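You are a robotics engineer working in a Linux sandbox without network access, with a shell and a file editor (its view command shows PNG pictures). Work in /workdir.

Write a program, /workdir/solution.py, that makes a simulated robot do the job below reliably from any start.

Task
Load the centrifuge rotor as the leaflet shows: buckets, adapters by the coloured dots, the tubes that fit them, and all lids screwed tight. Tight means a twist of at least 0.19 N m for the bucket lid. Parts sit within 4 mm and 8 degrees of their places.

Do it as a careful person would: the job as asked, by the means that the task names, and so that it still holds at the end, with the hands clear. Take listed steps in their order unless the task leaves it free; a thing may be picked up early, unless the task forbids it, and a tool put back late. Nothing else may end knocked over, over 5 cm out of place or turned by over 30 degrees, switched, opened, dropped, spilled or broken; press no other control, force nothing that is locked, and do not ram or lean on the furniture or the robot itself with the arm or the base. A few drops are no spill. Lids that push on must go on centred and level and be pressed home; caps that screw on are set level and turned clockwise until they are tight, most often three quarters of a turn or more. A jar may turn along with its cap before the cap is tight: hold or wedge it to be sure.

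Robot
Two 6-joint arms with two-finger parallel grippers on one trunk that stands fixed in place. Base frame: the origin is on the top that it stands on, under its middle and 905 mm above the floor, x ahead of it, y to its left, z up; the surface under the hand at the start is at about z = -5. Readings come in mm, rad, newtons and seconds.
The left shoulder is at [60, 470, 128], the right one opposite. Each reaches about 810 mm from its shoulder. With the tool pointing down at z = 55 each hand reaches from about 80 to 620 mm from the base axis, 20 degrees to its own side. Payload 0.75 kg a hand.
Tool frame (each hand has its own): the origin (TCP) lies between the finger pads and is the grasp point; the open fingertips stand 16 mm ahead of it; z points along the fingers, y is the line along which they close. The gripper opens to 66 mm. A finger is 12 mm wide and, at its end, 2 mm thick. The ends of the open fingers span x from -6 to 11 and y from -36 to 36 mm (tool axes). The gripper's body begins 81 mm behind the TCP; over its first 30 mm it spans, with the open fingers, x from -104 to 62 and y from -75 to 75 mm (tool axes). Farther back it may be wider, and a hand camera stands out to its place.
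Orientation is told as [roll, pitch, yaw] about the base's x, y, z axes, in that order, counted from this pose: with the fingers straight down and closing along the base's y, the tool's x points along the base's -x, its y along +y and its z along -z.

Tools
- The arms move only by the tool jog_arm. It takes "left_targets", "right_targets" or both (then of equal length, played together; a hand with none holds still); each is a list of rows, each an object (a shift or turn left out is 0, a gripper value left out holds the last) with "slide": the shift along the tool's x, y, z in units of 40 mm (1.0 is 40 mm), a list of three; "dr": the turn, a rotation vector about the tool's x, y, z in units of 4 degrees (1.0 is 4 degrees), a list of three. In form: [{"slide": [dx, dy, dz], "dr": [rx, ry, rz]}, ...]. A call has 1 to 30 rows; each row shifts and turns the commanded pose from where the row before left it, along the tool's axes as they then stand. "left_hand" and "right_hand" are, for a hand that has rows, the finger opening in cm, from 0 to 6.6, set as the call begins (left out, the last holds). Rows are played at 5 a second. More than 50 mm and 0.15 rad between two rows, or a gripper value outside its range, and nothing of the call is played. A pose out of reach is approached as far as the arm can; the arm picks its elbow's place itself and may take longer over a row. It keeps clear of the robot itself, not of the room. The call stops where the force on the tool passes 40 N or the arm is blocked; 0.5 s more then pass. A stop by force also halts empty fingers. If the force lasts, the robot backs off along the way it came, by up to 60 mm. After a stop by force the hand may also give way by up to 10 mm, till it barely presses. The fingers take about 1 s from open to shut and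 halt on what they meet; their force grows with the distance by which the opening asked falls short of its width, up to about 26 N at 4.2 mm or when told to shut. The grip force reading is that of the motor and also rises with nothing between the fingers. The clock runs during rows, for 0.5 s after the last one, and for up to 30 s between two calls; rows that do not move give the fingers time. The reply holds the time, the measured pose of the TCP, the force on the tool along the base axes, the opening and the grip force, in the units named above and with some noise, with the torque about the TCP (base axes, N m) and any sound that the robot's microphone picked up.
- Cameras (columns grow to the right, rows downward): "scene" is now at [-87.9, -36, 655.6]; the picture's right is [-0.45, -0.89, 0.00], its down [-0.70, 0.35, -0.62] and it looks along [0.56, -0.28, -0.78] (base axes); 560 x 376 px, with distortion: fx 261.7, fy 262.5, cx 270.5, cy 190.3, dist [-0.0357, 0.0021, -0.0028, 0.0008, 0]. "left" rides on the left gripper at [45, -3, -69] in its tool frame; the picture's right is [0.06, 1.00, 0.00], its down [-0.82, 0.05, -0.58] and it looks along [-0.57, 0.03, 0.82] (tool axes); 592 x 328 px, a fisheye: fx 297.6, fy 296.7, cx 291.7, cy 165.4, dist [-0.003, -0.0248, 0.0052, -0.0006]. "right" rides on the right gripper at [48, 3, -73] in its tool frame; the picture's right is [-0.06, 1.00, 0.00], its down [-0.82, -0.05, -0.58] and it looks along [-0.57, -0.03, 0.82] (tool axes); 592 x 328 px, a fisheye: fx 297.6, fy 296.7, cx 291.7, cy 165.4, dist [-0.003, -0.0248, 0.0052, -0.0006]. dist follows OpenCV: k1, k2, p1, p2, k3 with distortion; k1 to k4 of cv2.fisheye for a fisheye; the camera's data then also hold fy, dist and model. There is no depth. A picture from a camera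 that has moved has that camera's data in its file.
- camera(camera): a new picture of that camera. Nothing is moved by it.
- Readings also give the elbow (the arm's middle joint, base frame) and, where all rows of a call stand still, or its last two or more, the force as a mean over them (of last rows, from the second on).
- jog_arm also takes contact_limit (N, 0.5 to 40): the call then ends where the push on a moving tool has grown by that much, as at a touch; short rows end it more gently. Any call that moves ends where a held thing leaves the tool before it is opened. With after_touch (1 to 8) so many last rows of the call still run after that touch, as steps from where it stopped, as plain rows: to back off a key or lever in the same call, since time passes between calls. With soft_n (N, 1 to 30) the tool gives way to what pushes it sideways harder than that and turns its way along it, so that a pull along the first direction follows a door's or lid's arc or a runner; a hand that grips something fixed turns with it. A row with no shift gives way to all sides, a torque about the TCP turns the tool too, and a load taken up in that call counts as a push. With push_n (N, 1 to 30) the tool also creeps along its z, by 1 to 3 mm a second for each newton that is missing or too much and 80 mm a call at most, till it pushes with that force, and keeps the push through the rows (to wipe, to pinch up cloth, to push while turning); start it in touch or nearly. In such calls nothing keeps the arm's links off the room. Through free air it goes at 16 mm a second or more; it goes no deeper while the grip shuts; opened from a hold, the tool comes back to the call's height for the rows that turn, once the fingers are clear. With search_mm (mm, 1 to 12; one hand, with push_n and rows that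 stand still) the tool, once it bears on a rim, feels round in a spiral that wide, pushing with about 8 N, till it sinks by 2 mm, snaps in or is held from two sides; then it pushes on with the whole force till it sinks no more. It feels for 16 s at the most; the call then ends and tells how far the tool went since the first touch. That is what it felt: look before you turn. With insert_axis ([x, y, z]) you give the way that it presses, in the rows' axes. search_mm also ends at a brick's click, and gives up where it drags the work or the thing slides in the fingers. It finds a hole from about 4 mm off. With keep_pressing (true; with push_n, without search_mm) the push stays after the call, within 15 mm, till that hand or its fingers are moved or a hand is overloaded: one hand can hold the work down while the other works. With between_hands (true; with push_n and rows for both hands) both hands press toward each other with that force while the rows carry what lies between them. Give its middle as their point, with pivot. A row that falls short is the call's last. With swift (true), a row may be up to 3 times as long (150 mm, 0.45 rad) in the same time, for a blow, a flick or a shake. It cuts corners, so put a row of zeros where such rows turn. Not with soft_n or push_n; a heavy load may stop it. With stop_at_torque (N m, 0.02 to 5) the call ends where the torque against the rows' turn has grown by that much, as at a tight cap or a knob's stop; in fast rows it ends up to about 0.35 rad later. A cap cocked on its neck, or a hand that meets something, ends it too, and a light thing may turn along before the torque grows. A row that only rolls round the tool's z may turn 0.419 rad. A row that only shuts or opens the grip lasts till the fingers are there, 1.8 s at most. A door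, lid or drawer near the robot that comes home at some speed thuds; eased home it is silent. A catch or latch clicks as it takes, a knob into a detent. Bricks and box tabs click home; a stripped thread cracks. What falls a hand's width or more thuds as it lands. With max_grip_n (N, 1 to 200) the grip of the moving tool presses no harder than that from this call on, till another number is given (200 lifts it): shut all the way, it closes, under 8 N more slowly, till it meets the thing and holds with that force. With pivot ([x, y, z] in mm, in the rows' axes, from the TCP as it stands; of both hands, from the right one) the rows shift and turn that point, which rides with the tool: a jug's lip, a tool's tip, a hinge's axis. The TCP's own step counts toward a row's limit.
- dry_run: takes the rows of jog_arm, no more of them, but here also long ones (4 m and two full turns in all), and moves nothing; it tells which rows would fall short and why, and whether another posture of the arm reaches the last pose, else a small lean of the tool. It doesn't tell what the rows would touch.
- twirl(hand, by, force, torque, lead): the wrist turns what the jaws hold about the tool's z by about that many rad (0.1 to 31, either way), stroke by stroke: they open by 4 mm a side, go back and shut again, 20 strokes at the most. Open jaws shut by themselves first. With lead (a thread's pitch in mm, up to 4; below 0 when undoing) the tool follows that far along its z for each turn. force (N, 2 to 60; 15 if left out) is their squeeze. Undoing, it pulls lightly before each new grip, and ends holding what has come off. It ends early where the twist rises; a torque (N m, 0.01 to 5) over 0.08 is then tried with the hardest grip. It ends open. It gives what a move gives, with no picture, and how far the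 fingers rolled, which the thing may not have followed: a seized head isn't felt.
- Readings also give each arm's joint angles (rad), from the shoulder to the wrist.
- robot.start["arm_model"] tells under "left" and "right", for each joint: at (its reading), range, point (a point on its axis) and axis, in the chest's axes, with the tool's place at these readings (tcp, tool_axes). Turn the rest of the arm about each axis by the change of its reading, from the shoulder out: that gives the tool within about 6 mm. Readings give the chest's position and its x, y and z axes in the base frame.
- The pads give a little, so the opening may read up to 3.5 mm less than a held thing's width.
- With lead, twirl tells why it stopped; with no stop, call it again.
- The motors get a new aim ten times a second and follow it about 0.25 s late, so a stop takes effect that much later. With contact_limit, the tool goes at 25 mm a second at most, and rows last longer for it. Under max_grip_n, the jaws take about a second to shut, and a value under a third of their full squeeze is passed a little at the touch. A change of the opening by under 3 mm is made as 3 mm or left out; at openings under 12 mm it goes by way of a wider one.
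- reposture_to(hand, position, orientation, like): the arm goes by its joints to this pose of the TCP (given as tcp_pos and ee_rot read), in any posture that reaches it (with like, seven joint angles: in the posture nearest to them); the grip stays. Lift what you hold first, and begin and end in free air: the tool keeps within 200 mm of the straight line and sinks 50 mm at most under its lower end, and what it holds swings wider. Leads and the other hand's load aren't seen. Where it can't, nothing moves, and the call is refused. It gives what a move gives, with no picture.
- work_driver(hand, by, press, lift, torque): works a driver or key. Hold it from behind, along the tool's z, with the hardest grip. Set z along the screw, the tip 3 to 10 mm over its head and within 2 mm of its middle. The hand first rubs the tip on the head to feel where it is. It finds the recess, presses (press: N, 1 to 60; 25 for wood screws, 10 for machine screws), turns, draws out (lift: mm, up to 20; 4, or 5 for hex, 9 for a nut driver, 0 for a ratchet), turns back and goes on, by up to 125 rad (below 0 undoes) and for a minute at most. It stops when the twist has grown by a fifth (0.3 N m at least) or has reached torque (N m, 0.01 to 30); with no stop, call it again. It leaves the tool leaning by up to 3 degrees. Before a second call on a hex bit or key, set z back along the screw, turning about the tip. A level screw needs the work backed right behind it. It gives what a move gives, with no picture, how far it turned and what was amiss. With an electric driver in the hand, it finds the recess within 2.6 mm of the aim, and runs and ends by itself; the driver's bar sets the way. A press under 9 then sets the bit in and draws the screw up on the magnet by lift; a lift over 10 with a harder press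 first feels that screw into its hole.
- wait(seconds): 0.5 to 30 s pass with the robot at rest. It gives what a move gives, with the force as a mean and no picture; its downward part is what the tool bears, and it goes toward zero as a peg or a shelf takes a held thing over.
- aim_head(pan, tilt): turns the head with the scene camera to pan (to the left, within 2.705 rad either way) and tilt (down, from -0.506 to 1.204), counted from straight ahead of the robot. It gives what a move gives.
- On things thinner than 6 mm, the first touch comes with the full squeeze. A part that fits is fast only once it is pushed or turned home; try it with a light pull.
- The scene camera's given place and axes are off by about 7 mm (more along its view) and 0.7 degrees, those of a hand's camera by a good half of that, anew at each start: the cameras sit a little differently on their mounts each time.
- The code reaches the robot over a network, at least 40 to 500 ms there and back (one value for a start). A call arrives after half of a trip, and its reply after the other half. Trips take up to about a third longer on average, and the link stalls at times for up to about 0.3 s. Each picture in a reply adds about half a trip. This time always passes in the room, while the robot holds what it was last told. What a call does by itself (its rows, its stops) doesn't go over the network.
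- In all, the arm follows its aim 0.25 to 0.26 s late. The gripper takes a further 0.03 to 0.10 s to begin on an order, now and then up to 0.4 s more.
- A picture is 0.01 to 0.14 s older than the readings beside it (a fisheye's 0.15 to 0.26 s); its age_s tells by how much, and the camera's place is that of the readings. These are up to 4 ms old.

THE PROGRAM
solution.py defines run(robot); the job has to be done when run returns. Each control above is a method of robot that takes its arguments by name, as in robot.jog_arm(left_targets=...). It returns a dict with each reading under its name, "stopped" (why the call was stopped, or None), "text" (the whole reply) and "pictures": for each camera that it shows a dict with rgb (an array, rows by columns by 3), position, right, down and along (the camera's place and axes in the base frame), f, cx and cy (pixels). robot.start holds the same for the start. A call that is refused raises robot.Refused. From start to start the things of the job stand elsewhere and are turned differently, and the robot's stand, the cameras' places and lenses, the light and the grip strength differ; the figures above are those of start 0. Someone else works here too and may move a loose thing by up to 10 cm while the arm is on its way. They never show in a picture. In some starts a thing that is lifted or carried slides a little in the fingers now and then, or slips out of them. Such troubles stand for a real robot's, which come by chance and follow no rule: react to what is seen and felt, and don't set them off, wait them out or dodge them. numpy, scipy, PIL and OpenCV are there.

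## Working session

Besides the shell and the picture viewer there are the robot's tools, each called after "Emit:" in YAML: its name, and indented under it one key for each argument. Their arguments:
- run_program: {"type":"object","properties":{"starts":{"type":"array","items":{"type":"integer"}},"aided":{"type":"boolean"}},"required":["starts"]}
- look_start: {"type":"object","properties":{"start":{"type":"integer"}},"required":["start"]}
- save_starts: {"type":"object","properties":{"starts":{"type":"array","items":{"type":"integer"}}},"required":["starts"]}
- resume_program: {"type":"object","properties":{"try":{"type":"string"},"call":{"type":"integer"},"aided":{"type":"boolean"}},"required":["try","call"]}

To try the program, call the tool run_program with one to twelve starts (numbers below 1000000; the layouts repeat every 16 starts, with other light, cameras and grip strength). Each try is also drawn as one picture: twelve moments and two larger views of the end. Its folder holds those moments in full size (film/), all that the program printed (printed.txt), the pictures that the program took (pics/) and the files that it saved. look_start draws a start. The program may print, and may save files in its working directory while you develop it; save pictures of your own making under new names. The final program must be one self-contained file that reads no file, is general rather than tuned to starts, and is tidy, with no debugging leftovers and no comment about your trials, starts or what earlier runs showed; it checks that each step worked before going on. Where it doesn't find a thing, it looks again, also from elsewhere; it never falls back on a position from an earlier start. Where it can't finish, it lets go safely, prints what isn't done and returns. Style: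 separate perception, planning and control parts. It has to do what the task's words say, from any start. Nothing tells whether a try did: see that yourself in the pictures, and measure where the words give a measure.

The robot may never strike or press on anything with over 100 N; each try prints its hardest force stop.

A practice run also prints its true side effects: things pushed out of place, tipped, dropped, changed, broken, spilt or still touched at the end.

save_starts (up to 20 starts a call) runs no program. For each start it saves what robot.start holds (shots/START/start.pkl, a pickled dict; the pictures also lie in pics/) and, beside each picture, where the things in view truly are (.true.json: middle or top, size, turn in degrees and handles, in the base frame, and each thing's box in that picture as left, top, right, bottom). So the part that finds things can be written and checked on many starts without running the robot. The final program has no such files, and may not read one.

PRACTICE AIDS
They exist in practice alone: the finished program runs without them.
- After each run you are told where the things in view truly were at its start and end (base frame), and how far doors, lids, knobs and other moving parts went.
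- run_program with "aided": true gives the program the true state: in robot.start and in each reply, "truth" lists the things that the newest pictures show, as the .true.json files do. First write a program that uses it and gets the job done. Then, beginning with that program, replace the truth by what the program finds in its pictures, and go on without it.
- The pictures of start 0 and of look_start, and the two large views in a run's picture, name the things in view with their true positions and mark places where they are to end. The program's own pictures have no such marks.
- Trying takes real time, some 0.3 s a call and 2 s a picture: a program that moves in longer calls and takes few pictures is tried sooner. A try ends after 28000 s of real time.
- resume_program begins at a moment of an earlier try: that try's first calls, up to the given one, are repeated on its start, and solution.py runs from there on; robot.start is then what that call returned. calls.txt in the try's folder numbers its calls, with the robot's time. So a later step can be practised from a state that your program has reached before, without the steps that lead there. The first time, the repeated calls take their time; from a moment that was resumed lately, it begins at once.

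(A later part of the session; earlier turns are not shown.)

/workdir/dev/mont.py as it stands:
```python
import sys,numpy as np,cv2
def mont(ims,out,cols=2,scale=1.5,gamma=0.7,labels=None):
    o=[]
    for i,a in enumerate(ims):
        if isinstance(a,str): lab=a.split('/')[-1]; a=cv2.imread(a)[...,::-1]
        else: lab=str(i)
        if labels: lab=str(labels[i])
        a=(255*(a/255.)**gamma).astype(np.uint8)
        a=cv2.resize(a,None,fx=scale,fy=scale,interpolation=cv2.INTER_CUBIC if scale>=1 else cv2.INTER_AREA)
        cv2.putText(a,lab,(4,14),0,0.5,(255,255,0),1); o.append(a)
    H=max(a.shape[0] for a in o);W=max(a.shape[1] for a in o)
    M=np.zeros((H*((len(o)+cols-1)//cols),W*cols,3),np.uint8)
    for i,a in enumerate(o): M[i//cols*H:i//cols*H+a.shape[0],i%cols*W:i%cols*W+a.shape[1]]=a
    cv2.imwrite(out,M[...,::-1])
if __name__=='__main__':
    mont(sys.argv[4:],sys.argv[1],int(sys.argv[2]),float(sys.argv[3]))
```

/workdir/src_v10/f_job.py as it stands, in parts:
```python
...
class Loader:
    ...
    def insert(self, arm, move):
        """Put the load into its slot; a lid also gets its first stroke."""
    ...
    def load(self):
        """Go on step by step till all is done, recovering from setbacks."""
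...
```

```bash
cd /workdir && cat src/c_perception.py
```

```text
# ======================================================================================
# Perception
# ======================================================================================


class Lens:
    """Maps points in a camera's frame to pixels."""

    def __init__(self, picture):
        self.focal = np.array([picture["f"], picture.get("fy", picture["f"])])
        self.centre = np.array([picture["cx"], picture["cy"]])
        self.terms = np.r_[picture.get("dist", ()), np.zeros(5)]
        self.fisheye = picture.get("model") == "fisheye"

    def project(self, points):
        k = self.terms
        if self.fisheye:
            radius = np.hypot(points[..., 0], points[..., 1]) + 1e-9
            angle = np.arctan2(radius, points[..., 2])
            a2 = np.minimum(angle ** 2, 2.2)
            bent = angle * (1 + a2 * (k[0] + a2 * (k[1] + a2 * (k[2] + a2 * k[3]))))
            flat = points[..., :2] * (bent / radius)[..., None]
        else:
            depth = np.maximum(points[..., 2], 1)
            x, y = points[..., 0] / depth, points[..., 1] / depth
            r2 = np.minimum(x * x + y * y, 4)
            gain = 1 + r2 * (k[0] + r2 * (k[1] + r2 * k[4]))
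            flat = np.stack([x * gain + 2 * k[2] * x * y + k[3] * (r2 + 2 * x * x),
                             y * gain + 2 * k[3] * x * y + k[2] * (r2 + 2 * y * y)], -1)
        return flat * self.focal + self.centre


def sample(image, pixels):
    """The image's values at pixels given in an array of any shape."""
    shape = pixels.shape[:-1]
    table = pixels.reshape(-1, shape[-1], 2).astype(np.float32)
    values = cv2.remap(image, table, None, cv2.INTER_LINEAR, borderMode=cv2.BORDER_REPLICATE)
    return values.reshape(shape + image.shape[2:])


def ramp(value, low, high):
    return np.clip((value - low) / (high - low), 0, 1)


def likeness(rgb, colour):
    """How much white-balanced pixels look like the named colour, from 0 to 1."""
    red, green, blue = np.moveaxis(np.log(rgb + 8), -1, 0)
    grey = rgb.mean(-1)
    if colour == "bright":
        return ramp(grey, 30, 55)
    if colour == "yellow":
        return ramp(green - blue, 0.15, 0.7) * ramp(red - green, 0.5, 0.35)
    if colour == "orange":
        return ramp(red - green, 0.2, 0.5)
    if colour == "broth":
        return ramp(red - blue, -0.1, 0.5)
    if colour == "blue":
        return ramp(blue - red, 0.3, 0.8) * ramp(grey, 5, 15)
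    plain = ramp(np.abs(blue - red), 0.7, 0.45)
    if colour == "dark":
        return ramp(grey, 100, 45) * np.maximum(plain, ramp(grey, 25, 15))
    return ramp(blue - red, -0.1, -0.01) * ramp(grey, 25, 45) * plain


def step_strength(step, outside, inside, cues):
    """How strongly colour steps, and the colours on both sides of them, agree with their cues."""
    strength = np.where(np.abs(cues) == 1, cues * step.sum(-1) / np.sqrt(3), norm(step))
    for colour, cue in COLOUR_CUES.items():
        these = np.broadcast_to(cues == cue, strength.shape)
        if these.any():
            gain = likeness(inside[these], colour) - (colour != "bright") * likeness(outside[these], colour)
            # The broth in a tube stands out by its hue alone.
            strength[these] = 35 * gain if colour == "broth" else strength[these] * ramp(gain, 0.02, 0.15)
    return strength


@dataclass
class Outline:
    """Visible edge samples: points in the camera's frame, their pixels and inward normals."""
    points: np.ndarray
    pixels: np.ndarray
    normals: np.ndarray
    cues: np.ndarray


@dataclass
class Fit:
    """A part's pose in the camera's frame, and how many of how many edge samples bear it out."""
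    seen_at: np.ndarray
    match: float = 0.0
    count: int = 0

    @property
    def support(self):
        return self.count * (self.match - 0.45)


class View:
    """One picture, white-balanced, with the rig and the reading that it was taken at."""

    def __init__(self, picture, rig, reading, opening=None):
        self.lens, self.rig, self.reading = Lens(picture), rig, reading
        image = cv2.GaussianBlur(np.asarray(picture["rgb"], np.float32), (0, 0), 0.7)
        some = image[::4, ::4].reshape(-1, 3)
        white = np.median(some[some.sum(1) >= np.percentile(some.sum(1), 60)], 0)
        self.image = image * (140 / (white + 1))
        self.grain = np.percentile(norm(self.image[::4, 2::4] - self.image[::4, :-2:4]), 40) / 2
        self.blurred = {}
        rows, columns = np.indices(image.shape[:2])
        self.usable = np.zeros(image.shape[:2], np.uint8)
        self.usable[4:-4, 4:-4] = 1
        if self.lens.fisheye:
            radius = np.hypot(columns - self.lens.centre[0], rows - self.lens.centre[1])
            self.usable[radius > image.shape[1] / 2] = 0
        if opening is not None:
            self._blank_fingers(opening)

    def _blank_fingers(self, opening):
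        """Leave out the part of the picture that the fingers cover."""
        outline = np.vstack(np.linspace(FINGER_OUTLINE, np.roll(FINGER_OUTLINE, -1, 0), 8, axis=1))
        for side in (1, -1):
            finger = apply(inverse(self.rig.mount()), (outline + [0, opening / 2, 0]) * [1, side, 1])
            polygon = [np.round(self.lens.project(finger)).astype(np.int32)]
            cv2.fillPoly(self.usable, polygon, 0)
            cv2.polylines(self.usable, polygon, True, 0, 7)

    def blank(self, balls):
        """Leave out the part of the picture that balls (x, y, z, radius) cover."""
        points = apply(inverse(self.rig.camera(self.reading)), balls[:, :3])
        sizes = self.lens.focal[0] * balls[:, 3] * norm(points) / np.maximum(points[:, 2], 1) ** 2
        for pixel, size, depth in zip(self.lens.project(points), sizes, points[:, 2]):
            if depth > 150:
                cv2.circle(self.usable, (int(pixel[0]), int(pixel[1])), int(size), 0, -1)

    def without(self, outlines):
        """A copy of the view that leaves out the edges of these outlines."""
        rest = copy(self)
        rest.usable = self.usable.copy()
        for outline in outlines:
            for pixel in outline.pixels.round():
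                cv2.circle(rest.usable, (int(pixel[0]), int(pixel[1])), 3, 0, -1)
        return rest

    def outline(self, thing, seen_at, others=(), edges=None):
        """The visible edges of a thing; others are (kind, pose) pairs, all in the camera's frame."""
        eye = inverse(seen_at)[:3, 3]
        edges = edges_of(thing.kind, eye) if edges is None else edges
        hidden = hidden_by(thing.kind, edges[:, :3], eye, -0.3) & (edges[:, 9] != COLOUR_CUES["broth"])
        edges = moved_edges(seen_at, edges[(edges[:, 2] >= thing.sunk) & ~hidden])
        if len(edges):
            edges = edges[sample(self.usable, self.lens.project(edges[:, :3])) > 0]
        for other, pose in others if len(edges) else ():
            back = inverse(pose)
            edges = edges[~hidden_by(other, apply(back, edges[:, :3]), back[:3, 3], 1.0)]
        points = edges[:, :3]
        pixels = self.lens.project(points)
        normals = unit((self.lens.project(points + 0.1 * edges[:, 3:6]) - pixels)[:, ::-1] * [-1, 1])
        inward = self.lens.project(points + 0.1 * edges[:, 6:9]) - pixels
        normals *= np.where((inward * normals).sum(1) < 0, -1, 1)[:, None]
        return Outline(points, pixels, normals, edges[:, 9])

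    def contrast(self, pixels, normals, cues, blur):
        """How well the picture bears out edges at these pixels, from 0 to 1 for each."""
        if blur not in self.blurred:
            self.blurred[blur] = cv2.GaussianBlur(self.image, (0, 0), blur)
        outer, inner = (sample(self.blurred[blur], pixels + way * blur * normals) for way in (-1.5, 1.5))
        noise = np.sqrt(2 * (outer + inner).mean(-1) + 1)
        strength = np.maximum(step_strength(inner - outer, outer, inner, cues), 0) / noise
        return strength / (strength + 1.5) * sample(self.usable, pixels)

    def align(self, outlines, origin, covariance):
        """The likely rigid motion about the origin that best lays the outlines on the picture."""
        points, normals, cues = (np.concatenate([getattr(o, name) for o in outlines])
                                 for name in ("points", "normals", "cues"))
        some = slice(None, None, len(points) // 160 + 1)
        values, vectors = np.linalg.eigh(covariance)
        root = vectors * np.sqrt(np.maximum(values, 0))
        random = np.random.default_rng(0)
        best = np.zeros((1, 6))
        for count, spread, blur in ((1500, 1.2, 3.0), (600, 0.35, 2.0), (400, 0.15, 1.3), (300, 0.07, 1.0)):
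            draws = best[random.integers(len(best), size=count)] + spread * random.normal(size=(count, 6))
            draws = np.vstack([best, np.zeros(6), draws])
            steps = draws @ root.T
            turns = Rotation.from_rotvec(steps[:, 3:]).as_matrix().transpose(0, 2, 1)
            moved = (points[some] - origin) @ turns + (origin + steps[:, None, :3])
            score = self.contrast(self.lens.project(moved), normals[some], cues[some], blur).mean(1)
            best = draws[np.argsort(0.002 * (draws ** 2).sum(1) - score)[:8]]
        return nudged(shift(*origin), root @ best[0]) @ shift(*-origin)

    def nearest_edges(self, outline, reach):
        """For each sample, the distance along its normal to an edge, and that edge's weight."""
        steps = np.arange(-reach - 3, reach + 3.01, 0.5)
        line = outline.pixels[:, None] + outline.normals[:, None] * steps[:, None]
        along = (outline.normals[:, ::-1] * [-1, 1])[:, None]
        profile = sum(sample(self.image, line + along * a) for a in (-1.5, -0.5, 0.5, 1.5)) / 4
        strength = step_strength((profile[:, 7:-4] - profile[:, 4:-7]) / 1.5, profile[:, :-11], profile[:, 11:],
                                 outline.cues[:, None])
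        places = (steps[8:-5] + steps[5:-8]) / 2
        before, here, after = strength[:, :-2], strength[:, 1:-1], strength[:, 2:]
        peaks = np.where((here >= before) & (here > after), here * np.exp(-(places / reach) ** 2), 0)
        best = np.arange(len(peaks)), peaks.argmax(1)
        bend = np.minimum(before[best] - 2 * here[best] + after[best], -1e-9)
        distance = places[best[1]] + 0.25 * np.clip((before[best] - after[best]) / bend, -1, 1)
        floor = 0.7 + 1.2 * self.grain
        found = outline.pixels + outline.normals * distance[:, None]
        askew = norm(sample(self.image, found + 1.5 * along[:, 0]) - sample(self.image, found - 1.5 * along[:, 0]))
        parallel = ramp(askew / 3 / (np.abs(here[best]) + floor), 0.5, 0.25)
        return distance, ramp(here[best], floor, floor + 3) * parallel * (peaks[best] > 0)

    def evidence(self, outline, seen_at, reach):
        """What the edges say about a part's pose: information, pull and the share that matches."""
        distance, weight = self.nearest_edges(outline, reach)
        slope = np.stack([((self.lens.project(outline.points + 0.01 * axis) - outline.pixels)
                           * outline.normals).sum(1) / 0.01 for axis in np.eye(3)], 1)
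        rows = np.hstack([slope, np.cross(outline.points - seen_at[:3, 3], slope)])
        weighted = rows * (weight / (1 + (3.5 * distance / reach) ** 2) / 0.7 ** 2)[:, None]
        information, pull = rows.T @ weighted, weighted.T @ distance
        middle = outline.points.mean(0)
        blur = block_diag(np.eye(3) * (0.1 + 0.001 * norm(middle)) ** 2
                          + np.outer(middle, middle) * 0.007 ** 2, np.eye(3) * 0.004 ** 2)
        to_origin = step_map(np.eye(3), seen_at[:3, 3] - middle)
        soften = np.linalg.inv(np.eye(6) + information @ to_origin @ blur @ to_origin.T)
        return soften @ information, soften @ pull, np.mean(weight * (np.abs(distance) < 1.3))

    def fit(self, thing, seen_at, covariance, others, reaches=(6, 4, 2.5, 2)):
        """Fit one thing to the edges near it, sought within so many pixels in each round."""
        start = seen_at
        for reach in reaches:
            outline = self.outline(thing, seen_at, others)
            if len(outline.cues) < 20:
                return Fit(start)
            information, pull, match = self.evidence(outline, seen_at, reach)
            pull = pull + information @ offset(seen_at, start)
            seen_at = nudged(start, np.linalg.solve(np.eye(6) + covariance @ information, covariance @ pull))
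        return Fit(seen_at, match, len(outline.cues))

    def wide_fit(self, thing, seen_at, covariance, others, pivot=0.0):
        """Fit one thing that may be far off, shifted and turned about this height of its axis."""
        outline = self.outline(thing, seen_at, others)
        if len(outline.cues):
            seen_at = self.align([outline], apply(seen_at, UP * pivot), covariance) @ seen_at
        return self.fit(thing, seen_at, covariance, others)

    def best_fit(self, thing, guesses, covariance, others):
        """The best of the fits from the most promising guesses."""
        outlines = [self.outline(thing, guess, others) for guess in guesses]
        scores = [np.sum(self.contrast(o.pixels, o.normals, o.cues, 2.0 if self.lens.fisheye else 1.0) - 0.2)
                  if len(o.cues) else 0 for o in outlines]
        fits = [self.fit(thing, guesses[index], covariance, others) for index in np.argsort(scores)[-6:]]
        return max(fits, key=lambda fit: fit.support)

    def silhouette_scores(self, kind, camera, feet, axis):
        """How well the part's colour fills its silhouette, for many places at once."""
        (bottom, top), radius = SHAPES[kind].coloured, SHAPES[kind].radius
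        middles = feet + axis * (bottom + top) / 2
        to_eye = camera[:3, 3] - middles
        axes = axis * np.where(to_eye @ axis < 0, -1, 1)[:, None]
        across = unit(np.cross(axes, to_eye))
        frames = np.stack([np.cross(across, axes), across, axes], 1)
        arc, wall = np.linspace(-1.3, 1.3, 7), np.linspace(-0.8, 0.8, 4)
        angle = np.r_[arc, arc + np.pi, np.full(4, 1.5), np.full(4, -1.5)]
        pattern = np.stack([np.cos(angle), np.sin(angle), np.r_[-np.ones(7), np.ones(7), wall, wall]], 1)
        band = np.maximum(1.3 * norm(to_eye) / self.lens.focal[0], 3.5)[:, None, None]

        def look(sizes):
            pixels = self.lens.project(apply(inverse(camera), middles[:, None] + (pattern * sizes) @ frames))
            return sample(self.image, pixels), sample(self.usable, pixels)

        size, colour = np.array([radius, radius, (top - bottom) / 2]), SHAPES[kind].colour
        (inner, _), (outer, usable), (core, _) = look(size - band), look(size + band), look(size / 2)
        if colour == "clear":
            step = likeness(inner, colour) * ramp(norm(inner - outer), 6, 26) - 0.45
        else:
            step = likeness(inner, colour) - likeness(outer, colour)
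        return (step * usable).mean(1) * np.sqrt(likeness(core, colour).mean(1))

    def pin_turn(self, bucket, seen_at, others):
        """The turn of a bucket about its axis that puts its pins where the picture shows them."""
< truncated lines 279-354 >
... = pose        # where it last stood
        self.held = False
        self.seated = False
        self.astray = False     # it has moved by itself, so that it may rest in any way
        self.misses = 0.0       # about how many whole views of it have failed to show it, in a row

    @property
    def lost(self):
        return self.misses > 1.2

    def lose(self):
        self.misses, self.astray = np.inf, True

    @property
    def top(self):
        return apply(self.pose, UP * self.shape.height)

    @property
    def middle(self):
        return apply(self.pose, UP * self.shape.height / 2)


class World:
    """Estimates the poses of the things and the errors of the rigs together (a Kalman filter)."""
    MATCH = 0.3

    def __init__(self, rigs):
        self.covariance = np.zeros((0, 0))
        self.things = []
        for rig in rigs:
            rig.indices = self._allot(rig.DOUBT)

    def _allot(self, doubt):
        """Make room in the estimate for values with these standard deviations; gives their indices."""
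        first = len(self.covariance)
        self.covariance = block_diag(self.covariance, np.diag(np.square(doubt)))
        return np.arange(first, first + len(doubt))

    def _forget(self, indices, covariance):
        self.covariance[indices] = self.covariance[:, indices] = 0
        self.covariance[np.ix_(indices, indices)] = covariance

    def of_kind(self, kind):
        return [thing for thing in self.things if thing.kind == kind]

    def add(self, kind, pose):
        thing = Thing(kind, pose, self._allot(np.ones(6)))
        self.things.append(thing)
        return thing

    def widen(self, things, doubt, frame=None):
        """Allow that the things have moved as one by the doubt, given along and about the frame's axes."""
        frame = shift(*things[0].pose[:3, 3]) if frame is None else frame
        indices = np.concatenate([thing.indices for thing in things])
        spread = np.vstack([step_map(frame[:3, :3], apply(inverse(frame), thing.pose[:3, 3])) * doubt
                            for thing in things])
        self.covariance[np.ix_(indices, indices)] += spread @ spread.T

    def loosen(self, thing, doubt, frame=None):
        """Trust the thing's pose only to within the doubt, whatever was known of it before."""
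        self._forget(thing.indices, 0)
        self.widen([thing], doubt, frame)

    def loosen_resting(self, thing, distance):
        """Trust a resting thing only to be within about this distance of its place."""
        if thing.astray:
            self.loosen(thing, [distance, distance, 3, 0.04, 0.04, 0.08], shift(*thing.middle))
        else:
            lean = 0.006 if thing.is_tube else 0.001
            self.loosen(thing, [distance, distance, 0.3, lean, lean, 0.08])

    def _in_camera(self, view, change=None):
        """The things' poses in the camera's frame, as they would be after this change of the estimate."""
        change = np.zeros(len(self.covariance)) if change is None else change
        back = inverse(view.rig.camera(view.reading, change[view.rig.indices]))
        riding = inverse(view.rig.camera(view.reading))
        return {thing: (riding if thing.held else back) @ nudged(thing.pose, change[thing.indices])
                for thing in self.things if not thing.lost}

    @staticmethod
    def _camera_slope(view, change):
        """The camera's pose, and its derivative by the rig's values."""
        camera = view.rig.camera(view.reading, change)
        return camera, np.stack([offset(view.rig.camera(view.reading, change + 1e-5 * axis), camera) / 1e-5
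                                 for axis in np.eye(len(change))], 1)

    @staticmethod
    def _in_front(thing, seen_at):
        """The other things that may hide some of this one."""
        def cone(body):
            middle = apply(seen_at[body], UP * body.shape.height / 2)
            size = np.hypot(body.shape.radius + 10, body.shape.height / 2)
            return unit(middle), np.arcsin(min(size / norm(middle), 1))

        axis, width = cone(thing)
        cones = {other: cone(other) for other in seen_at if other is not thing}
        return [(other.kind, seen_at[other]) for other, (towards, wide) in cones.items()
                if towards @ axis > np.cos(width + wide)]

    def _outlines(self, view, seen_at, things):
        outlines = {thing: view.outline(thing, seen_at[thing], self._in_front(thing, seen_at))
                    for thing in things if thing in seen_at}
        return {thing: outline for thing, outline in outlines.items() if len(outline.cues) >= 20}

    def _first_guess(self, view, sought):
        """Lay the outlines roughly on the picture where the estimate is too unsure to follow edges."""
        rig = view.rig
        seen_at = self._in_camera(view)
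        camera, slope = self._camera_slope(view, 0 * rig.values)
        into_camera = step_map(camera[:3, :3].T, np.zeros(3))
        slope = into_camera @ slope
        doubt = slope @ self.covariance[np.ix_(rig.indices, rig.indices)] @ slope.T
        if np.trace(doubt[3:, 3:]) > 0.012 ** 2 or np.trace(doubt[:3, :3]) > 3.0 ** 2:
            outlines = self._outlines(view, seen_at, [thing for thing in seen_at if not thing.held])
            if outlines:
                motion = view.align(outlines.values(), np.zeros(3), doubt)
                seen_at = {thing: pose if thing.held else motion @ pose for thing, pose in seen_at.items()}
        for thing in self._outlines(view, seen_at, sought):
            doubt = into_camera @ self.covariance[np.ix_(thing.indices, thing.indices)] @ into_camera.T
            others = self._in_front(thing, seen_at)
            fits = [view.fit(thing, seen_at[thing], doubt, others, (2.5, 2, 2)),
                    view.fit(thing, seen_at[thing], doubt, others),
                    view.wide_fit(thing, seen_at[thing], doubt, others)]
            seen_at[thing] = fits[np.argmax([fit.support - 3 * rank for rank, fit in enumerate(fits)])].seen_at
        return seen_at

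    def _weigh(self, view, evidence, seen_at, change):
        """One Gauss-Newton step on the estimate's change; also gives the covariance after it."""
        rig, size = view.rig, len(change)
        camera, slope = self._camera_slope(view, change[rig.indices])
        expected = self._in_camera(view, change)
        information, pull = np.zeros((size, size)), np.zeros(size)
        for thing, (weight, towards, _) in evidence.items():
            by_rig = -step_map(camera[:3, :3].T, camera[:3, :3] @ expected[thing][:3, 3]) @ slope
            rows = np.hstack([by_rig * (not thing.held), step_map(camera[:3, :3].T, np.zeros(3))])
            indices = np.r_[rig.indices, thing.indices]
            miss = offset(expected[thing], seen_at[thing]) - rows @ change[indices]
            information[np.ix_(indices, indices)] += rows.T @ weight @ rows
            pull[indices] += rows.T @ (towards - weight @ miss)
        after = np.linalg.solve(np.eye(size) + self.covariance @ information, self.covariance)
        return after @ pull, (after + after.T) / 2

    def observe(self, view, sought=()):
        """Correct the estimate by one picture; tells how well each thing in view matches it."""
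        rig = view.rig
        self.covariance[rig.indices, rig.indices] += rig.DRIFT ** 2
        if isinstance(rig, HandRig):
            before = rig.tool(view.reading)
            rig.values[rig.SAG] = 0
            self._forget(rig.indices[rig.SAG], np.diag(rig.DOUBT[rig.SAG] ** 2))
            for thing in self.things:
                if thing.held:
                    thing.pose = rig.tool(view.reading) @ inverse(before) @ thing.pose
        seen_at = self._first_guess(view, sought)
        change, matches = np.zeros(len(self.covariance)), {}
        for reach, least in ((6, 0), (4, 0), (2.5, self.MATCH - 0.05), (2, self.MATCH)):
            evidence = {thing: view.evidence(outline, seen_at[thing], min(reach, 2.5) if thing in sought else reach)
                        for thing, outline in self._outlines(view, seen_at, seen_at).items()}
            matches = {thing: found[2] for thing, found in evidence.items()}
            evidence = {thing: found for thing, found in evidence.items() if matches[thing] >= least}
            for _ in range(2):
                change, after = self._weigh(view, evidence, seen_at, change)
            seen_at = self._in_camera(view, change)
        if max(matches.values(), default=0) > self.MATCH + 0.1:
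            self.covariance = after
            rig.values += change[rig.indices]
            for thing, pose in seen_at.items():
                thing.pose = rig.camera(view.reading) @ pose
            self._count_misses(view, seen_at, matches)
        return matches

    def _count_misses(self, view, seen_at, matches):
        for thing, outline in self._outlines(view, seen_at, matches).items():
            if matches[thing] > self.MATCH + 0.05:
                thing.misses = 0
            elif matches[thing] < (0.25 if view.lens.fisheye else 0.15) and not (thing.held or thing.seated):
                thing.misses += min(len(outline.cues) / 100, 1)

    def reconsider(self, view, things, motions, least_support=10):
        """Move the things by one of the motions if the last then fits the picture clearly better; tells if so."""
        thing, camera, seen_at = things[-1], view.rig.camera(view.reading), self._in_camera(view)
        others = self._in_front(thing, {t: pose for t, pose in seen_at.items() if t not in things[:-1]})
        others = [] if thing.held else others
        if thing.held and thing.is_tube:
            # The rim of a bore behind a tube looks much like the tube's tip.
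            view = view.without(self._outlines(view, seen_at, [t for t in seen_at if t is not thing]).values())
        freedom = np.diag(np.repeat([2, 0.02], 3) ** 2)
        best = view.best_fit(thing, [inverse(camera) @ motion @ thing.pose for motion in motions], freedom, others)
        better = best.support > max(view.fit(thing, seen_at[thing], freedom, others).support + 10, least_support)
        if better:
            self.move(things, camera @ best.seen_at @ inverse(thing.pose))
        return better

    @staticmethod
    def move(things, motion):
        for thing in things:
            thing.pose = motion @ thing.pose

    def aim_pins(self, view, bucket):
        """Turn the bucket about its axis to where the picture shows its pins."""
        seen_at = self._in_camera(view)
        bucket.pose = bucket.pose @ spin(view.pin_turn(bucket, seen_at[bucket], self._in_front(bucket, seen_at)))

    @staticmethod
    def _fit_resting(view, part, guesses, others):
        """The best fit of a part that rests about as in one of the guesses, and its pose by that fit."""
        camera = view.rig.camera(view.reading)
        freedom = step_map(camera[:3, :3].T, np.zeros(3)) * [5, 5, 2, 0.01, 0.01, 0.1]

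        def level_fit(poses):
            best = view.best_fit(part, inverse(camera) @ poses, freedom @ freedom.T, others)
            return best, rested(part.kind, camera @ best.seen_at)

        fit, pose = level_fit(guesses)
        if abs(pose[2, 2]) < 0.7:
            fit, pose = level_fit(look_alikes(part.kind, pose))
        if view.lens.fisheye and 0.25 < fit.match < 0.55:
            # From close by, it shows when a part is propped up on something, such as the tray's rim.
            propped = view.wide_fit(part, fit.seen_at, np.diag(np.repeat([3.5, 0.13], 3) ** 2), others,
                                    np.mean(part.shape.coloured))
            if propped.match > 0.62:
                return propped, camera @ propped.seen_at
        return fit, pose

    def _candidates(self, view, kind, spots, attitudes):
        """Scores and poses of what looks like a part of this kind, resting in one of these attitudes."""
        shape, camera = SHAPES[kind], view.rig.camera(view.reading)
        known = [thing for thing in self.things if not (thing.lost or thing.seated and kind == "rotor")]
        others = [(other.kind, inverse(camera) @ other.pose) for other in known]

        def vacant(points):
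            for other in known:
                points = points[norm(points[:, :2] - other.middle[:2]) > other.shape.radius + shape.radius - 10]
            return points

        spots = vacant(np.c_[spots, np.zeros(len(spots))])
        if not len(spots):
            return
        rests = [rested(kind, attitude @ shift(z=-np.mean(shape.coloured))) for attitude in attitudes]
        scores = np.array([view.silhouette_scores(kind, camera, spots + rest[:3, 3], rest[:3, 2]) for rest in rests])
        for _ in range(16):
            colour = scores.max()
            if colour < 0.08:
                return
            near = norm(spots - spots[scores.max(0).argmax()]) < 1.2 * shape.radius + 5
            guesses = [shift(*spot) @ rest for rest, row in zip(rests, scores[:, near])
                       for spot in spots[near][np.argsort(-row)[:max(60 // len(rests), 4)]]]
            if kind == "rotor":
                *guesses, colour = self._read_dots(view, camera, guesses[0])
            fit, pose = self._fit_resting(view, Thing(kind), guesses, others)
            if (fit.count > 40 and fit.match > (0.55 if kind == "lid" else max(0.42, 0.95 - colour))
                    and len(vacant(apply(pose, [UP * shape.height / 2])))):
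                yield fit.match + colour / 2, pose
            scores[:, near] = 0

    def search(self, view, kind, spots, ways=(STANDING,)):
        """Poses of parts of this kind at spots that no known thing takes up, best first."""
        found = [entry for attitudes in ways for entry in self._candidates(view, kind, spots, attitudes)]
        poses, centre, radius = [], UP * np.mean(SHAPES[kind].coloured), SHAPES[kind].radius
        for _, pose in sorted(found, key=lambda entry: -entry[0]):
            if all(norm((apply(pose, centre) - apply(other, centre))[:2]) > 1.8 * radius for other in poses):
                poses.append(pose)
        return poses

    @staticmethod
    def _read_dots(view, camera, pose):
        """The rotor's pose with the blue dots on its x axis, and how clearly the dots show."""
        tries = grid(np.arange(-10, 11, 2), np.arange(-10, 11, 2), np.radians(np.arange(-90, 90, 3)))
        dot = ring_edges(0, DOT_RADIUS * 0.6, ANY, 6)[:, :3]
        scores = 0
        for quarter, colour in enumerate(("blue", "yellow") * 2):
            angle = tries[:, 2] + quarter * np.pi / 2
            centres = np.c_[tries[:, 0] + DOT_PLACE * np.cos(angle), tries[:, 1] + DOT_PLACE * np.sin(angle),
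                            np.full(len(tries), HUB_TOP)]
            pixels = view.lens.project(apply(inverse(camera) @ pose, centres[:, None] + dot))
            scores = scores + likeness(sample(view.image, pixels), colour).mean(1) / 4
        x, y, yaw = tries[np.argmax(scores)]
        return pose @ shift(x, y) @ spin(yaw), np.max(scores)
```

```bash
cd /workdir/runs/034_start1013/pics && python3 /workdir/dev/mont.py /tmp/m.png 3 0.85 359_right.png 419_right.png 423_right.png 429_right.png 431_right.png 435_right.png 441_right.png 450_right.png 452_right.png 456_right.png 460_right.png 467_right.png && cat /workdir/dev/lib.py
```

```text
import glob,pickle,sys,time,json
for _f in sorted(glob.glob('/workdir/src/[a-z]_*.py')): exec(compile(open(_f).read(),_f,'exec'))
sys.path.insert(0,'/workdir/dev')
from mont import mont
np.set_printoptions(precision=2,suppress=True,linewidth=220)
def given(p):
    u,_,v=np.linalg.svd(np.array([p['right'],p['down'],p['along']]).T);return make_pose(u@v,p['position'])
def readtool(r,h): return make_pose(Rotation.from_euler('xyz',r[h+'_ee_rot']).as_matrix()@DOWN,r[h+'_tcp_pos'])
def overlay(view,world,scale=1.6,gamma=.7):
    a=cv2.resize((255*(np.clip(view.image,0,255)/255.)**gamma).astype(np.uint8),None,fx=scale,fy=scale,interpolation=cv2.INTER_CUBIC)
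    s=world._in_camera(view,np.zeros(len(world.covariance)))
    for t,o in world._outlines(view,s,world.things).items():
        for p in o.pixels: cv2.circle(a,tuple(np.round(((p+.5)*scale-.5)*16).astype(int).tolist()),10,(255,0,0),-1,cv2.LINE_AA,4)
    return a
def truth_of(s):
    T=json.load(open(glob.glob(f'/workdir/shots/{s}/pics/*scene*.true.json')[0]));return T if isinstance(T,list) else T.get('things',T)
NAME={'bucket':'rotor bucket','lid':'bucket lid','blue adapter':'tube adapter','yellow adapter':'tube adapter','wide tube':'wide culture tube','slim tube':'slim culture tube'}
def survey0(w,v):
    out=''
    for kind,n in WANTED.items():
        spots=grid(np.arange(150,520,8),np.arange(-520,520,8)) if kind=='rotor' else spots_around(w.things[0].middle,220,460,4)
        P=w.search(v,kind,spots);out+=' %s %d'%(kind[:4],len(P)) if len(P)!=n else ''
        for p in P[:n]: t=w.add(kind,p);w.loosen_resting(t,20)
    return out
import types as _ty
_m=_ty.ModuleType('sol');_m.__dict__.update({k:v for k,v in globals().items() if isinstance(v,type)});sys.modules['sol']=_m
def load_obs(run,n):
    w,args,sought,truth=pickle.load(open(f'/workdir/runs/{run}/obs/%03d.pkl'%n,'rb'))
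    for t in w.things:
        t.shape=SHAPES[t.kind];t.is_tube=t.kind.endswith('tube')
        if not hasattr(t,'sunk'): t.sunk=0 if t.held else HANDLING[t.kind].mouth if t.seated else 36*t.is_tube
    return w,View(*args),sought,truth
def plain(view,scale=1.6,gamma=.7): return cv2.resize((255*(np.clip(view.image,0,255)/255.)**gamma).astype(np.uint8),None,fx=scale,fy=scale,interpolation=cv2.INTER_CUBIC)
def save(a,name='/tmp/o.png'): cv2.imwrite(name,a[...,::-1])
def hits(view,world,things,scale=3,gamma=.7):
    a=plain(view,scale,gamma);s=world._in_camera(view,np.zeros(len(world.covariance)))
    for t,o in world._outlines(view,s,things).items():
        d,w=view.nearest_edges(o,2)
        for p,dd,ww in zip(o.pixels,d,w):
            k=ww*(abs(dd)<1.3);cv2.circle(a,tuple(np.round(((p+.5)*scale-.5)*16).astype(int).tolist()),22,(int(255*(1-k)),int(255*k),int(255*(ww<.5))),-1,cv2.LINE_AA,4)
    return a
def _old(self,d):
    self.__dict__.update(d)
    if 'slots' in d: self.indices=d['slots']
Thing.__setstate__=HeadRig.__setstate__=HandRig.__setstate__=_old
```

View /tmp/m.png

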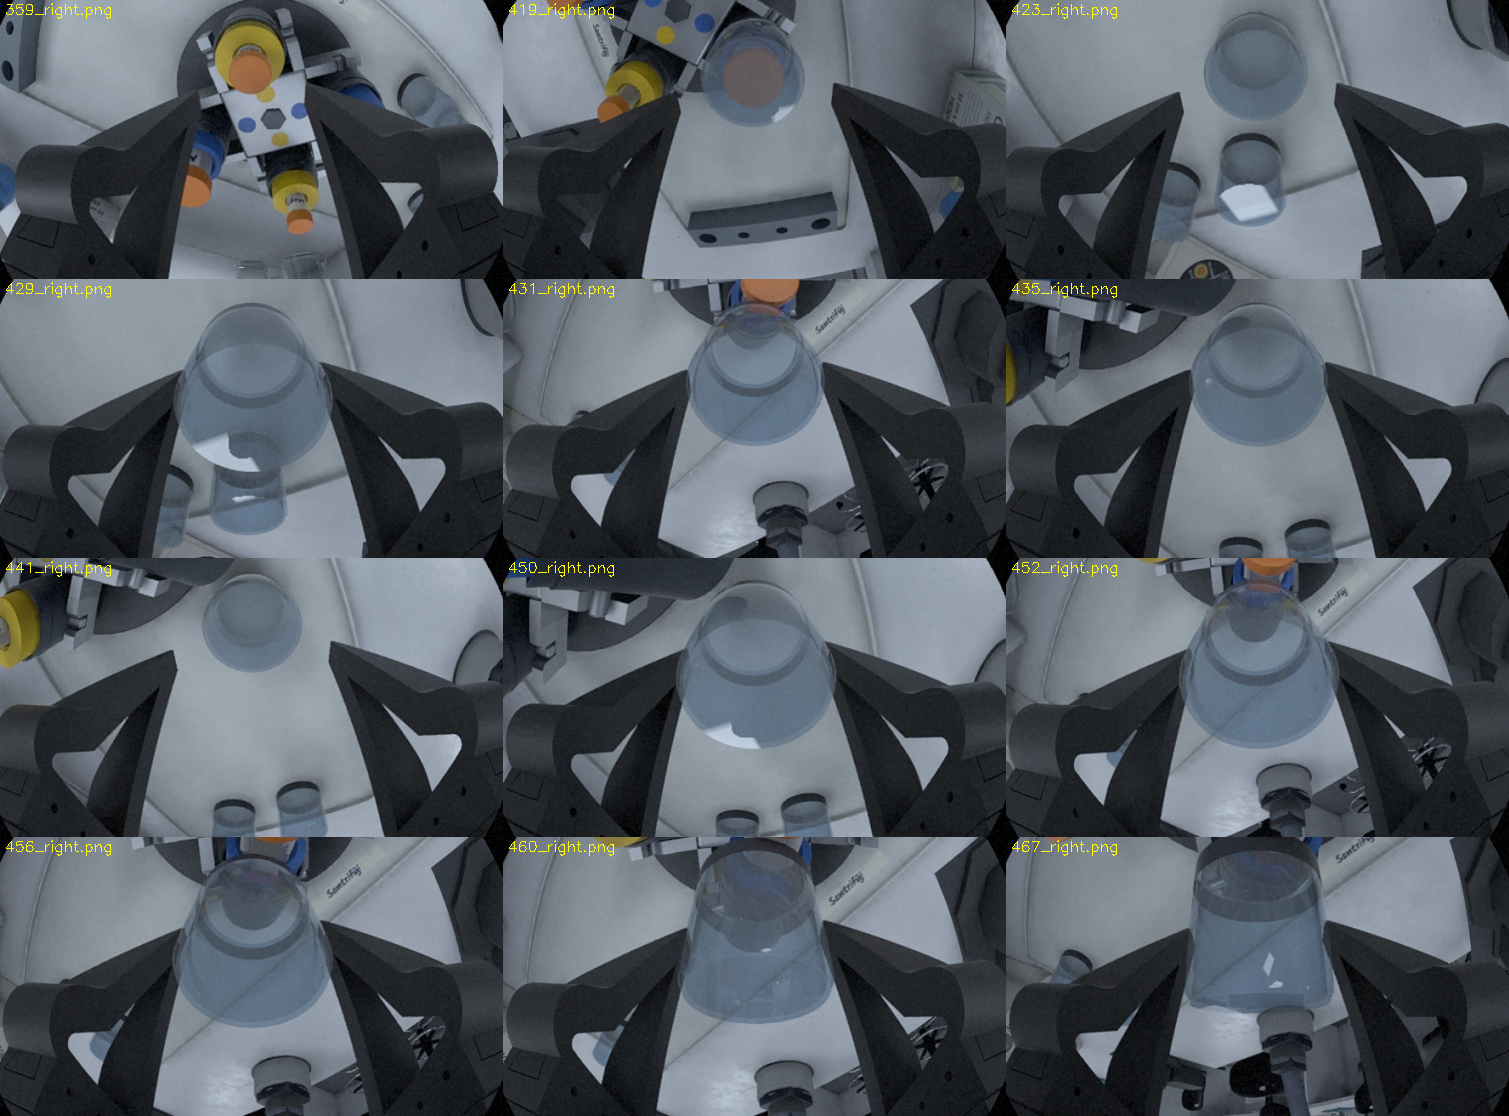

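```bash
cd /workdir/runs/034_start1013/pics && python3 - <<'E'
import sys,cv2,json,numpy as np
sys.path.insert(0,'/workdir/dev')
from mont import mont
L=['360','402','420','442','478','514','1171','1674']
j=json.load(open('420_scene.json'));print(j)
p=np.array([330,-230,70.])-j['position'];c=np.array([j['right'],j['down'],j['along']])@p
u,v=int(c[0]/c[2]*j['f']+j['cx']),int(c[1]/c[2]*j['f']+j['cy'])
mont([cv2.imread(n+'_scene.png')[v-50:v+50,u-50:u+50,::-1] for n in L],'/tmp/m.png',4,3.8,labels=L)
E
sed -n 405,440p ../calls.txt | tr '\n' ';'
```

```text
{'position': [-85.7, -25.4, 641.2], 'right': [-0.3235, -0.9462, 0.0], 'down': [-0.7959, 0.2721, -0.5408], 'along': [0.5117, -0.1749, -0.8412], 'f': 273.0, 'cx': 270.5, 'cy': 190.3, 'fy': 273.8, 'dist': [-0.0357, 0.0021, -0.0028, 0.0008, 0], 'model': 'radial', 'age_s': 0.045}
405 832.9 s jog_arm;406 834.6 s jog_arm;407 836.5 s jog_arm;408 836.8 s camera;409 841.6 s jog_arm;410 841.8 s camera;411 844.4 s jog_arm;412 846.3 s jog_arm;413 848.1 s jog_arm;414 848.3 s camera;415 850.7 s jog_arm;416 852.5 s jog_arm;417 854.2 s jog_arm;418 854.4 s camera;419 856.6 s jog_arm;420 858.1 s jog_arm;421 859.5 s jog_arm;422 859.8 s camera;423 861.7 s jog_arm;424 863.3 s jog_arm;425 863.5 s camera;426 865.5 s jog_arm;427 872.2 s jog_arm;428 874.2 s jog_arm;429 874.4 s camera;430 876.5 s jog_arm;431 878.0 s jog_arm;432 880.0 s jog_arm;433 882.5 s jog_arm;434 882.7 s camera;435 883.2 s camera;436 887.8 s jog_arm;437 888.0 s camera;438 890.3 s jog_arm;439 890.5 s camera;440 893.4 s jog_arm;
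```

View /tmp/m.png

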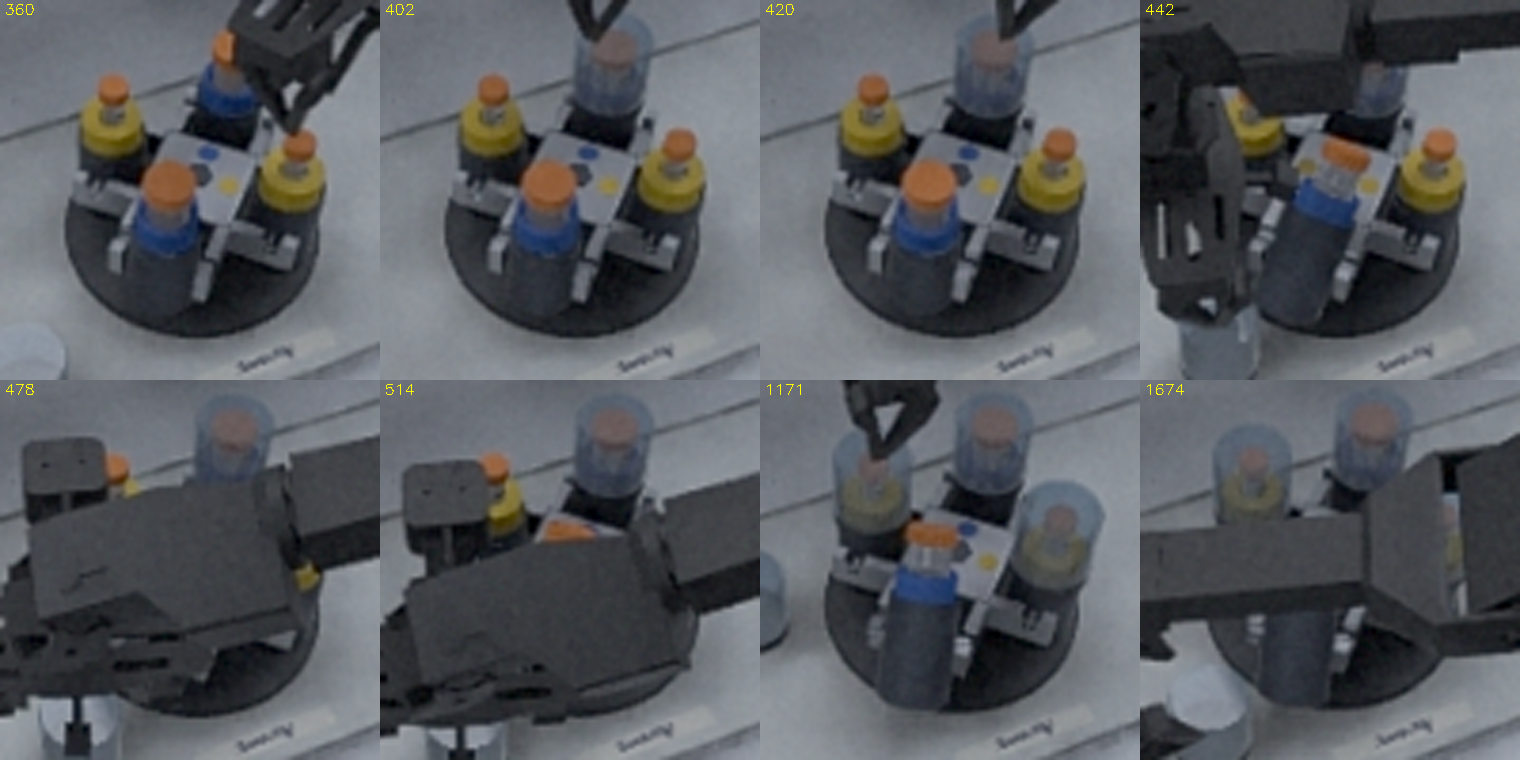

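```bash
cd /workdir
cat dev/slides.py; cat dev/x_drop.py; cat dev/t_swung3.py; cat dev/mockall.sh; sed -n 279,354p src/c_perception.py; nproc
```

```text
"""true slides of held parts, from aided traces"""
import sys,re
for r in sys.argv[1:]:
    ctx='';out=[];prev=None;kind=''
    for l in open(r+'/trace.txt'):
        m=re.search(r'> (\w+)(.*)',l)
        if m:
            ctx=m.group(1)
            if ctx=='take': kind=' '.join(m.group(2).split()[1:2]);prev=None
            if ctx=='tighten': kind='lid';prev=None
        m=re.search(r'^ *(\d+) .*est-true \[(.*?)\] tilt ([\d.]+)/(\d+)',l)
        if m and ' slot ' not in l:
            e=[float(x) for x in m.group(2).split()]+[float(m.group(3))-float(m.group(4))]
            if prev and ' go ' in l and (abs(e[2]-prev[2])>4.5 or abs(e[3]-prev[3])>5 or max(abs(e[0]-prev[0]),abs(e[1]-prev[1]))>5): out.append('%s %s %s d(%.0f %.0f %.0f) t%.0f'%(m.group(1),ctx[:4],kind,*[a-b for a,b in zip(e,prev)]))
            prev=e
        if 'DROP' in l: out.append(l.split()[0]+' DROP '+ctx+' '+kind)
    print(r[5:],'; '.join(out))

_TAB={0: ([350.9, 54.7, 231.5, 337.7, -247.4, 233.5, -87.9, -36.0, 655.6], 'bu ye wi li'), 2: ([335.4, 114.0, 227.5, 323.0, -144.4, 227.6, -78.1, -25.1, 663.1], 'bu bl sl li'), 3: ([290.5, 17.2, 234.7, 395.9, -469.7, 230.6, -103.0, -40.6, 643.8], 'bu bu bl li'), 6: ([326.0, 391.2, 314.8, 300.1, -469.8, 325.7, -77.2, -1.0, 658.7], 'bl sl li'), 7: ([275.0, 93.2, 283.1, 315.2, -162.2, 228.7, -87.5, -40.3, 658.9], 'ye wi li'), 8: ([311.7, 279.8, 302.0, 401.7, -597.5, 218.4, -87.1, -4.9, 646.8], 'bl ye sl'), 10: ([329.8, 427.2, 316.3, 300.2, -470.1, 325.4, -77.8, -1.8, 657.9], 'wi sl li'), 11: ([349.8, 55.5, 227.1, 290.7, -202.5, 308.9, -91.1, -42.6, 656.2], 'sl wi li'), 12: ([330.4, 128.4, 234.0, 311.8, -168.2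, 234.3, -88.0, -34.6, 653.6], 'wi li li'), 13: ([290.4, -0.8, 225.2, 395.5, -469.8, 223.4, -104.5, -44.8, 645.1], 'li li'), 14: ([346.3, 77.3, 235.4, 318.5, -155.7, 236.1, -80.7, -29.5, 661.3], 'li li'), 15: ([327.2, 136.0, 228.2, 349.6, -230.4, 250.6, -93.9, -26.0, 644.8], 'sl li')}
_run1=run
def run(robot):
    key=np.r_[robot.start['left_tcp_pos'],robot.start['right_tcp_pos'],robot.start['pictures']['scene']['position']]
    s=min(_TAB,key=lambda s:norm(key-_TAB[s][0]));_D.ev=_TAB[s][1].split();_D.rg=np.random.default_rng(s+100);_D.arm=False;_run1(robot)
_tv=Loader.travel
def _t(self,arm,goal,opening=None):
    _D.arm=bool(arm.load and _D.ev and arm.load.kind.startswith(_D.ev[0]) and not arm.load.astray and not hasattr(arm.load,'dropped'))
    try: return _tv(self,arm,goal,opening)
    finally: _D.arm=False
Loader.travel=_t
_jg=Arm._jog
def _j(self,rows,**o):
    if not _D.arm: return _jg(self,rows,**o)
    _D.arm=False;_D.ev.pop(0);self.load.dropped=1;n=int(_D.rg.uniform(.12,.45)*len(rows))+1
    _jg(self,rows[:n],**o);self.link.call('jog_arm',**{self.side+'_targets':[{}],self.side+'_hand':6.6});self.link.call('wait',seconds=1)
    self.link.call('jog_arm',**{self.side+'_targets':[{}],self.side+'_hand':0});_p('SOUND','DEVDROP',self.load.kind,self.load.pose[:3,3],self.opening)
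    return 'stopped in row 1: the held thing left the tool'
Arm._jog=_j
import sys,re;src=sys.argv[1];sys.argv=sys.argv[:1]
exec(open('/workdir/dev/lib.py').read().replace('/workdir/src/',f'/workdir/{src}/'))
exec(open('/workdir/dev/t_swung.py').read().split('rows=[]')[0].split('\n',1)[1])
E=[];trig=[];_r=World.reconsider
def rc(*a,**k): x=_r(*a,**k);trig.append(x);return x
World.reconsider=rc
for f in sorted(glob.glob(f'/workdir/runs/024*/trace.txt')+glob.glob(f'/workdir/runs/019*/trace.txt')):
    r=f.split('/')[3];on=False;e=[]
    if r=='024_start85': continue
    for l in open(f):
        if '> inspect_slot' in l: on=True
        elif on and (m:=re.search(r'obs (\d+)',l)):
            on=False;w,v,sought,T=load_obs(r,int(m[1]));t=sought[0]
            if t.kind!='lid': continue
            s=slot_of(w,t);L=Loader.__new__(Loader);L.world=w;L.slots=[s]
            class A: view=lambda self:v
            L.inspect_slot(A(),s);x=min((x for x in T if x['name']=='bucket lid'),key=lambda x:norm(t.middle-x['centre']));e.append(np.r_[t.middle-x['centre'],np.degrees(slant(t.pose))-x['tilt']])
    e=np.array(e);e[:,:3]-=np.median(e[:,:3],0);E.append(e)
E=np.vstack(E);trig=np.array(trig);q=[50,90,100]
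for k in (~trig,trig): print(src,k.sum(),'xy',np.percentile(norm(E[k,:2]),q),'z',np.percentile(abs(E[k,2]),q),'tilt',np.percentile(abs(E[k,3]),q))
#!/bin/bash
cd /workdir; export OMP_NUM_THREADS=1 OPENBLAS_NUM_THREADS=1
echo ${@:-0 1 2 3 4 5 6 7 8 10 11 12 13 14 15} | tr ' ' '\n' | xargs -P2 -I{} sh -c 'python3 dev/mock.py {} 2>&1 | grep -v "STOPPED torque" > /tmp/m{}.txt; (tail -6 /tmp/m{}.txt | grep -v -E "^calls|all four|left the tool|arm stopped"; grep "> take" /tmp/mock{}/trace.txt | sed -E "s/.*take (.)[a-z]+ (..)[a-z ]+ tilt (-?[0-9]+) cost [0-9.]+ slot (.|\[.*([01])\])$/\1:\2\3>\4/; s/\[.*([01])\]/T\1/" | tr "\n" " "; echo) > /tmp/mm{}.txt; cat /tmp/mm{}.txt'
        def score(turn):
            pose = seen_at @ spin(turn)
            pins = self.outline(bucket, pose, others, pin_edges(inverse(pose)[:3, 3]))
            if len(pins.cues) < 3:
                return 0
            distance, weight = self.nearest_edges(pins, 2.5)
            # A pin glints on its inside and has plain ground about it.
            mm = self.lens.focal[0] / norm(pins.points).mean()
            across = pins.pixels + np.multiply.outer([1.7 * mm, 0, -2.5, -2.5 - 1.5 * mm], pins.normals)
            texture = [1.5, 3, -2.25, -2.25] @ self.contrast(across, pins.normals, pins.cues, 0.6)
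            return np.sum(weight * np.exp(-distance ** 2 / 2) + texture - 0.25)

        return max(np.radians(np.arange(-90, 90)), key=lambda turn: score(turn) - min(10 * abs(turn), 1.5))


class HeadRig:
    """The scene camera; its values are how far it truly sits from its given place."""
    DOUBT = np.array([7, 7, 12, 0.012, 0.012, 0.012])
    DRIFT = np.array([0.5, 0.5, 0.5, 0.001, 0.001, 0.001])

    def __init__(self):
        self.values = np.zeros(6)
        self.indices = None

    def camera(self, reading, change=0.0):
        return reading @ nudged(np.eye(4), self.values + change)


class HandRig:
    """An arm with its camera; its values are the errors of joints, base, camera mount and tool."""
    DOUBT = np.repeat([0.012, 0.045, 6, 0.006, 3.5, 0.005, 0.5, 0.002], 3)
    DRIFT = np.repeat([1e-4, 2e-4, 0.05, 1e-4, 0.02, 2e-5, 0, 0], 3)
    SAG = slice(18, 24)

    def __init__(self, shoulder, given_mount):
        self.shoulder, self.given_mount = shoulder, given_mount
        self.values = np.zeros(24)
        self.indices = None

    def mount(self, change=0.0):
        return nudged(self.given_mount, (self.values + change)[12:18])

    def tool(self, joints, change=0.0):
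        values = self.values + change
        base = nudged(shift(*self.shoulder), values[6:12])
        return nudged(base @ forward(joints + values[:6]), values[self.SAG])

    def camera(self, joints, change=0.0):
        return self.tool(joints, change) @ self.mount(change)

    def body(self, joints):
        """Balls (x, y, z, radius) that cover the arm."""
        tool = self.tool(joints)
        knots = [(*self.shoulder, 70), (*(self.shoulder + rot_z(joints[0]) @ rot_y(joints[1]) @ UPPER_ARM), 70),
                 (*apply(tool, -UP * HAND_LENGTH), 55), (*apply(tool, (-15, 0, -100)), 95), (*tool[:3, 3], 45)]
        return np.vstack(np.linspace(knots[:-1], knots[1:], 8))

    def joints(self, tool):
        """The joint readings at which the tool truly has this pose."""
        base = nudged(shift(*self.shoulder), self.values[6:12])
        return backward(inverse(base) @ nudged(tool, -self.values[self.SAG])) - self.values[:6]

    def reaches(self, tool, spare=0.0):
        """Whether the arm gets to this pose with so much of its joints' ranges to spare."""
        joints = self.joints(tool)
        return bool(np.all(joints > JOINT_MIN + spare) and np.all(joints < JOINT_MAX - spare / 3))


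class Thing:
    """A part on the bench, in the hand or in the rotor."""

    def __init__(self, kind, pose=None, indices=None):
        self.kind, self.shape, self.pose, self.indices = kind, SHAPES[kind], pose, indices
        self.is_tube = kind.endswith("tube")
        self.sunk = (RACK_TOP - RACK_FLOOR) * self.is_tube      # how much of its lower end is out of sight
        self.home = pose        # where it last stood
2
```

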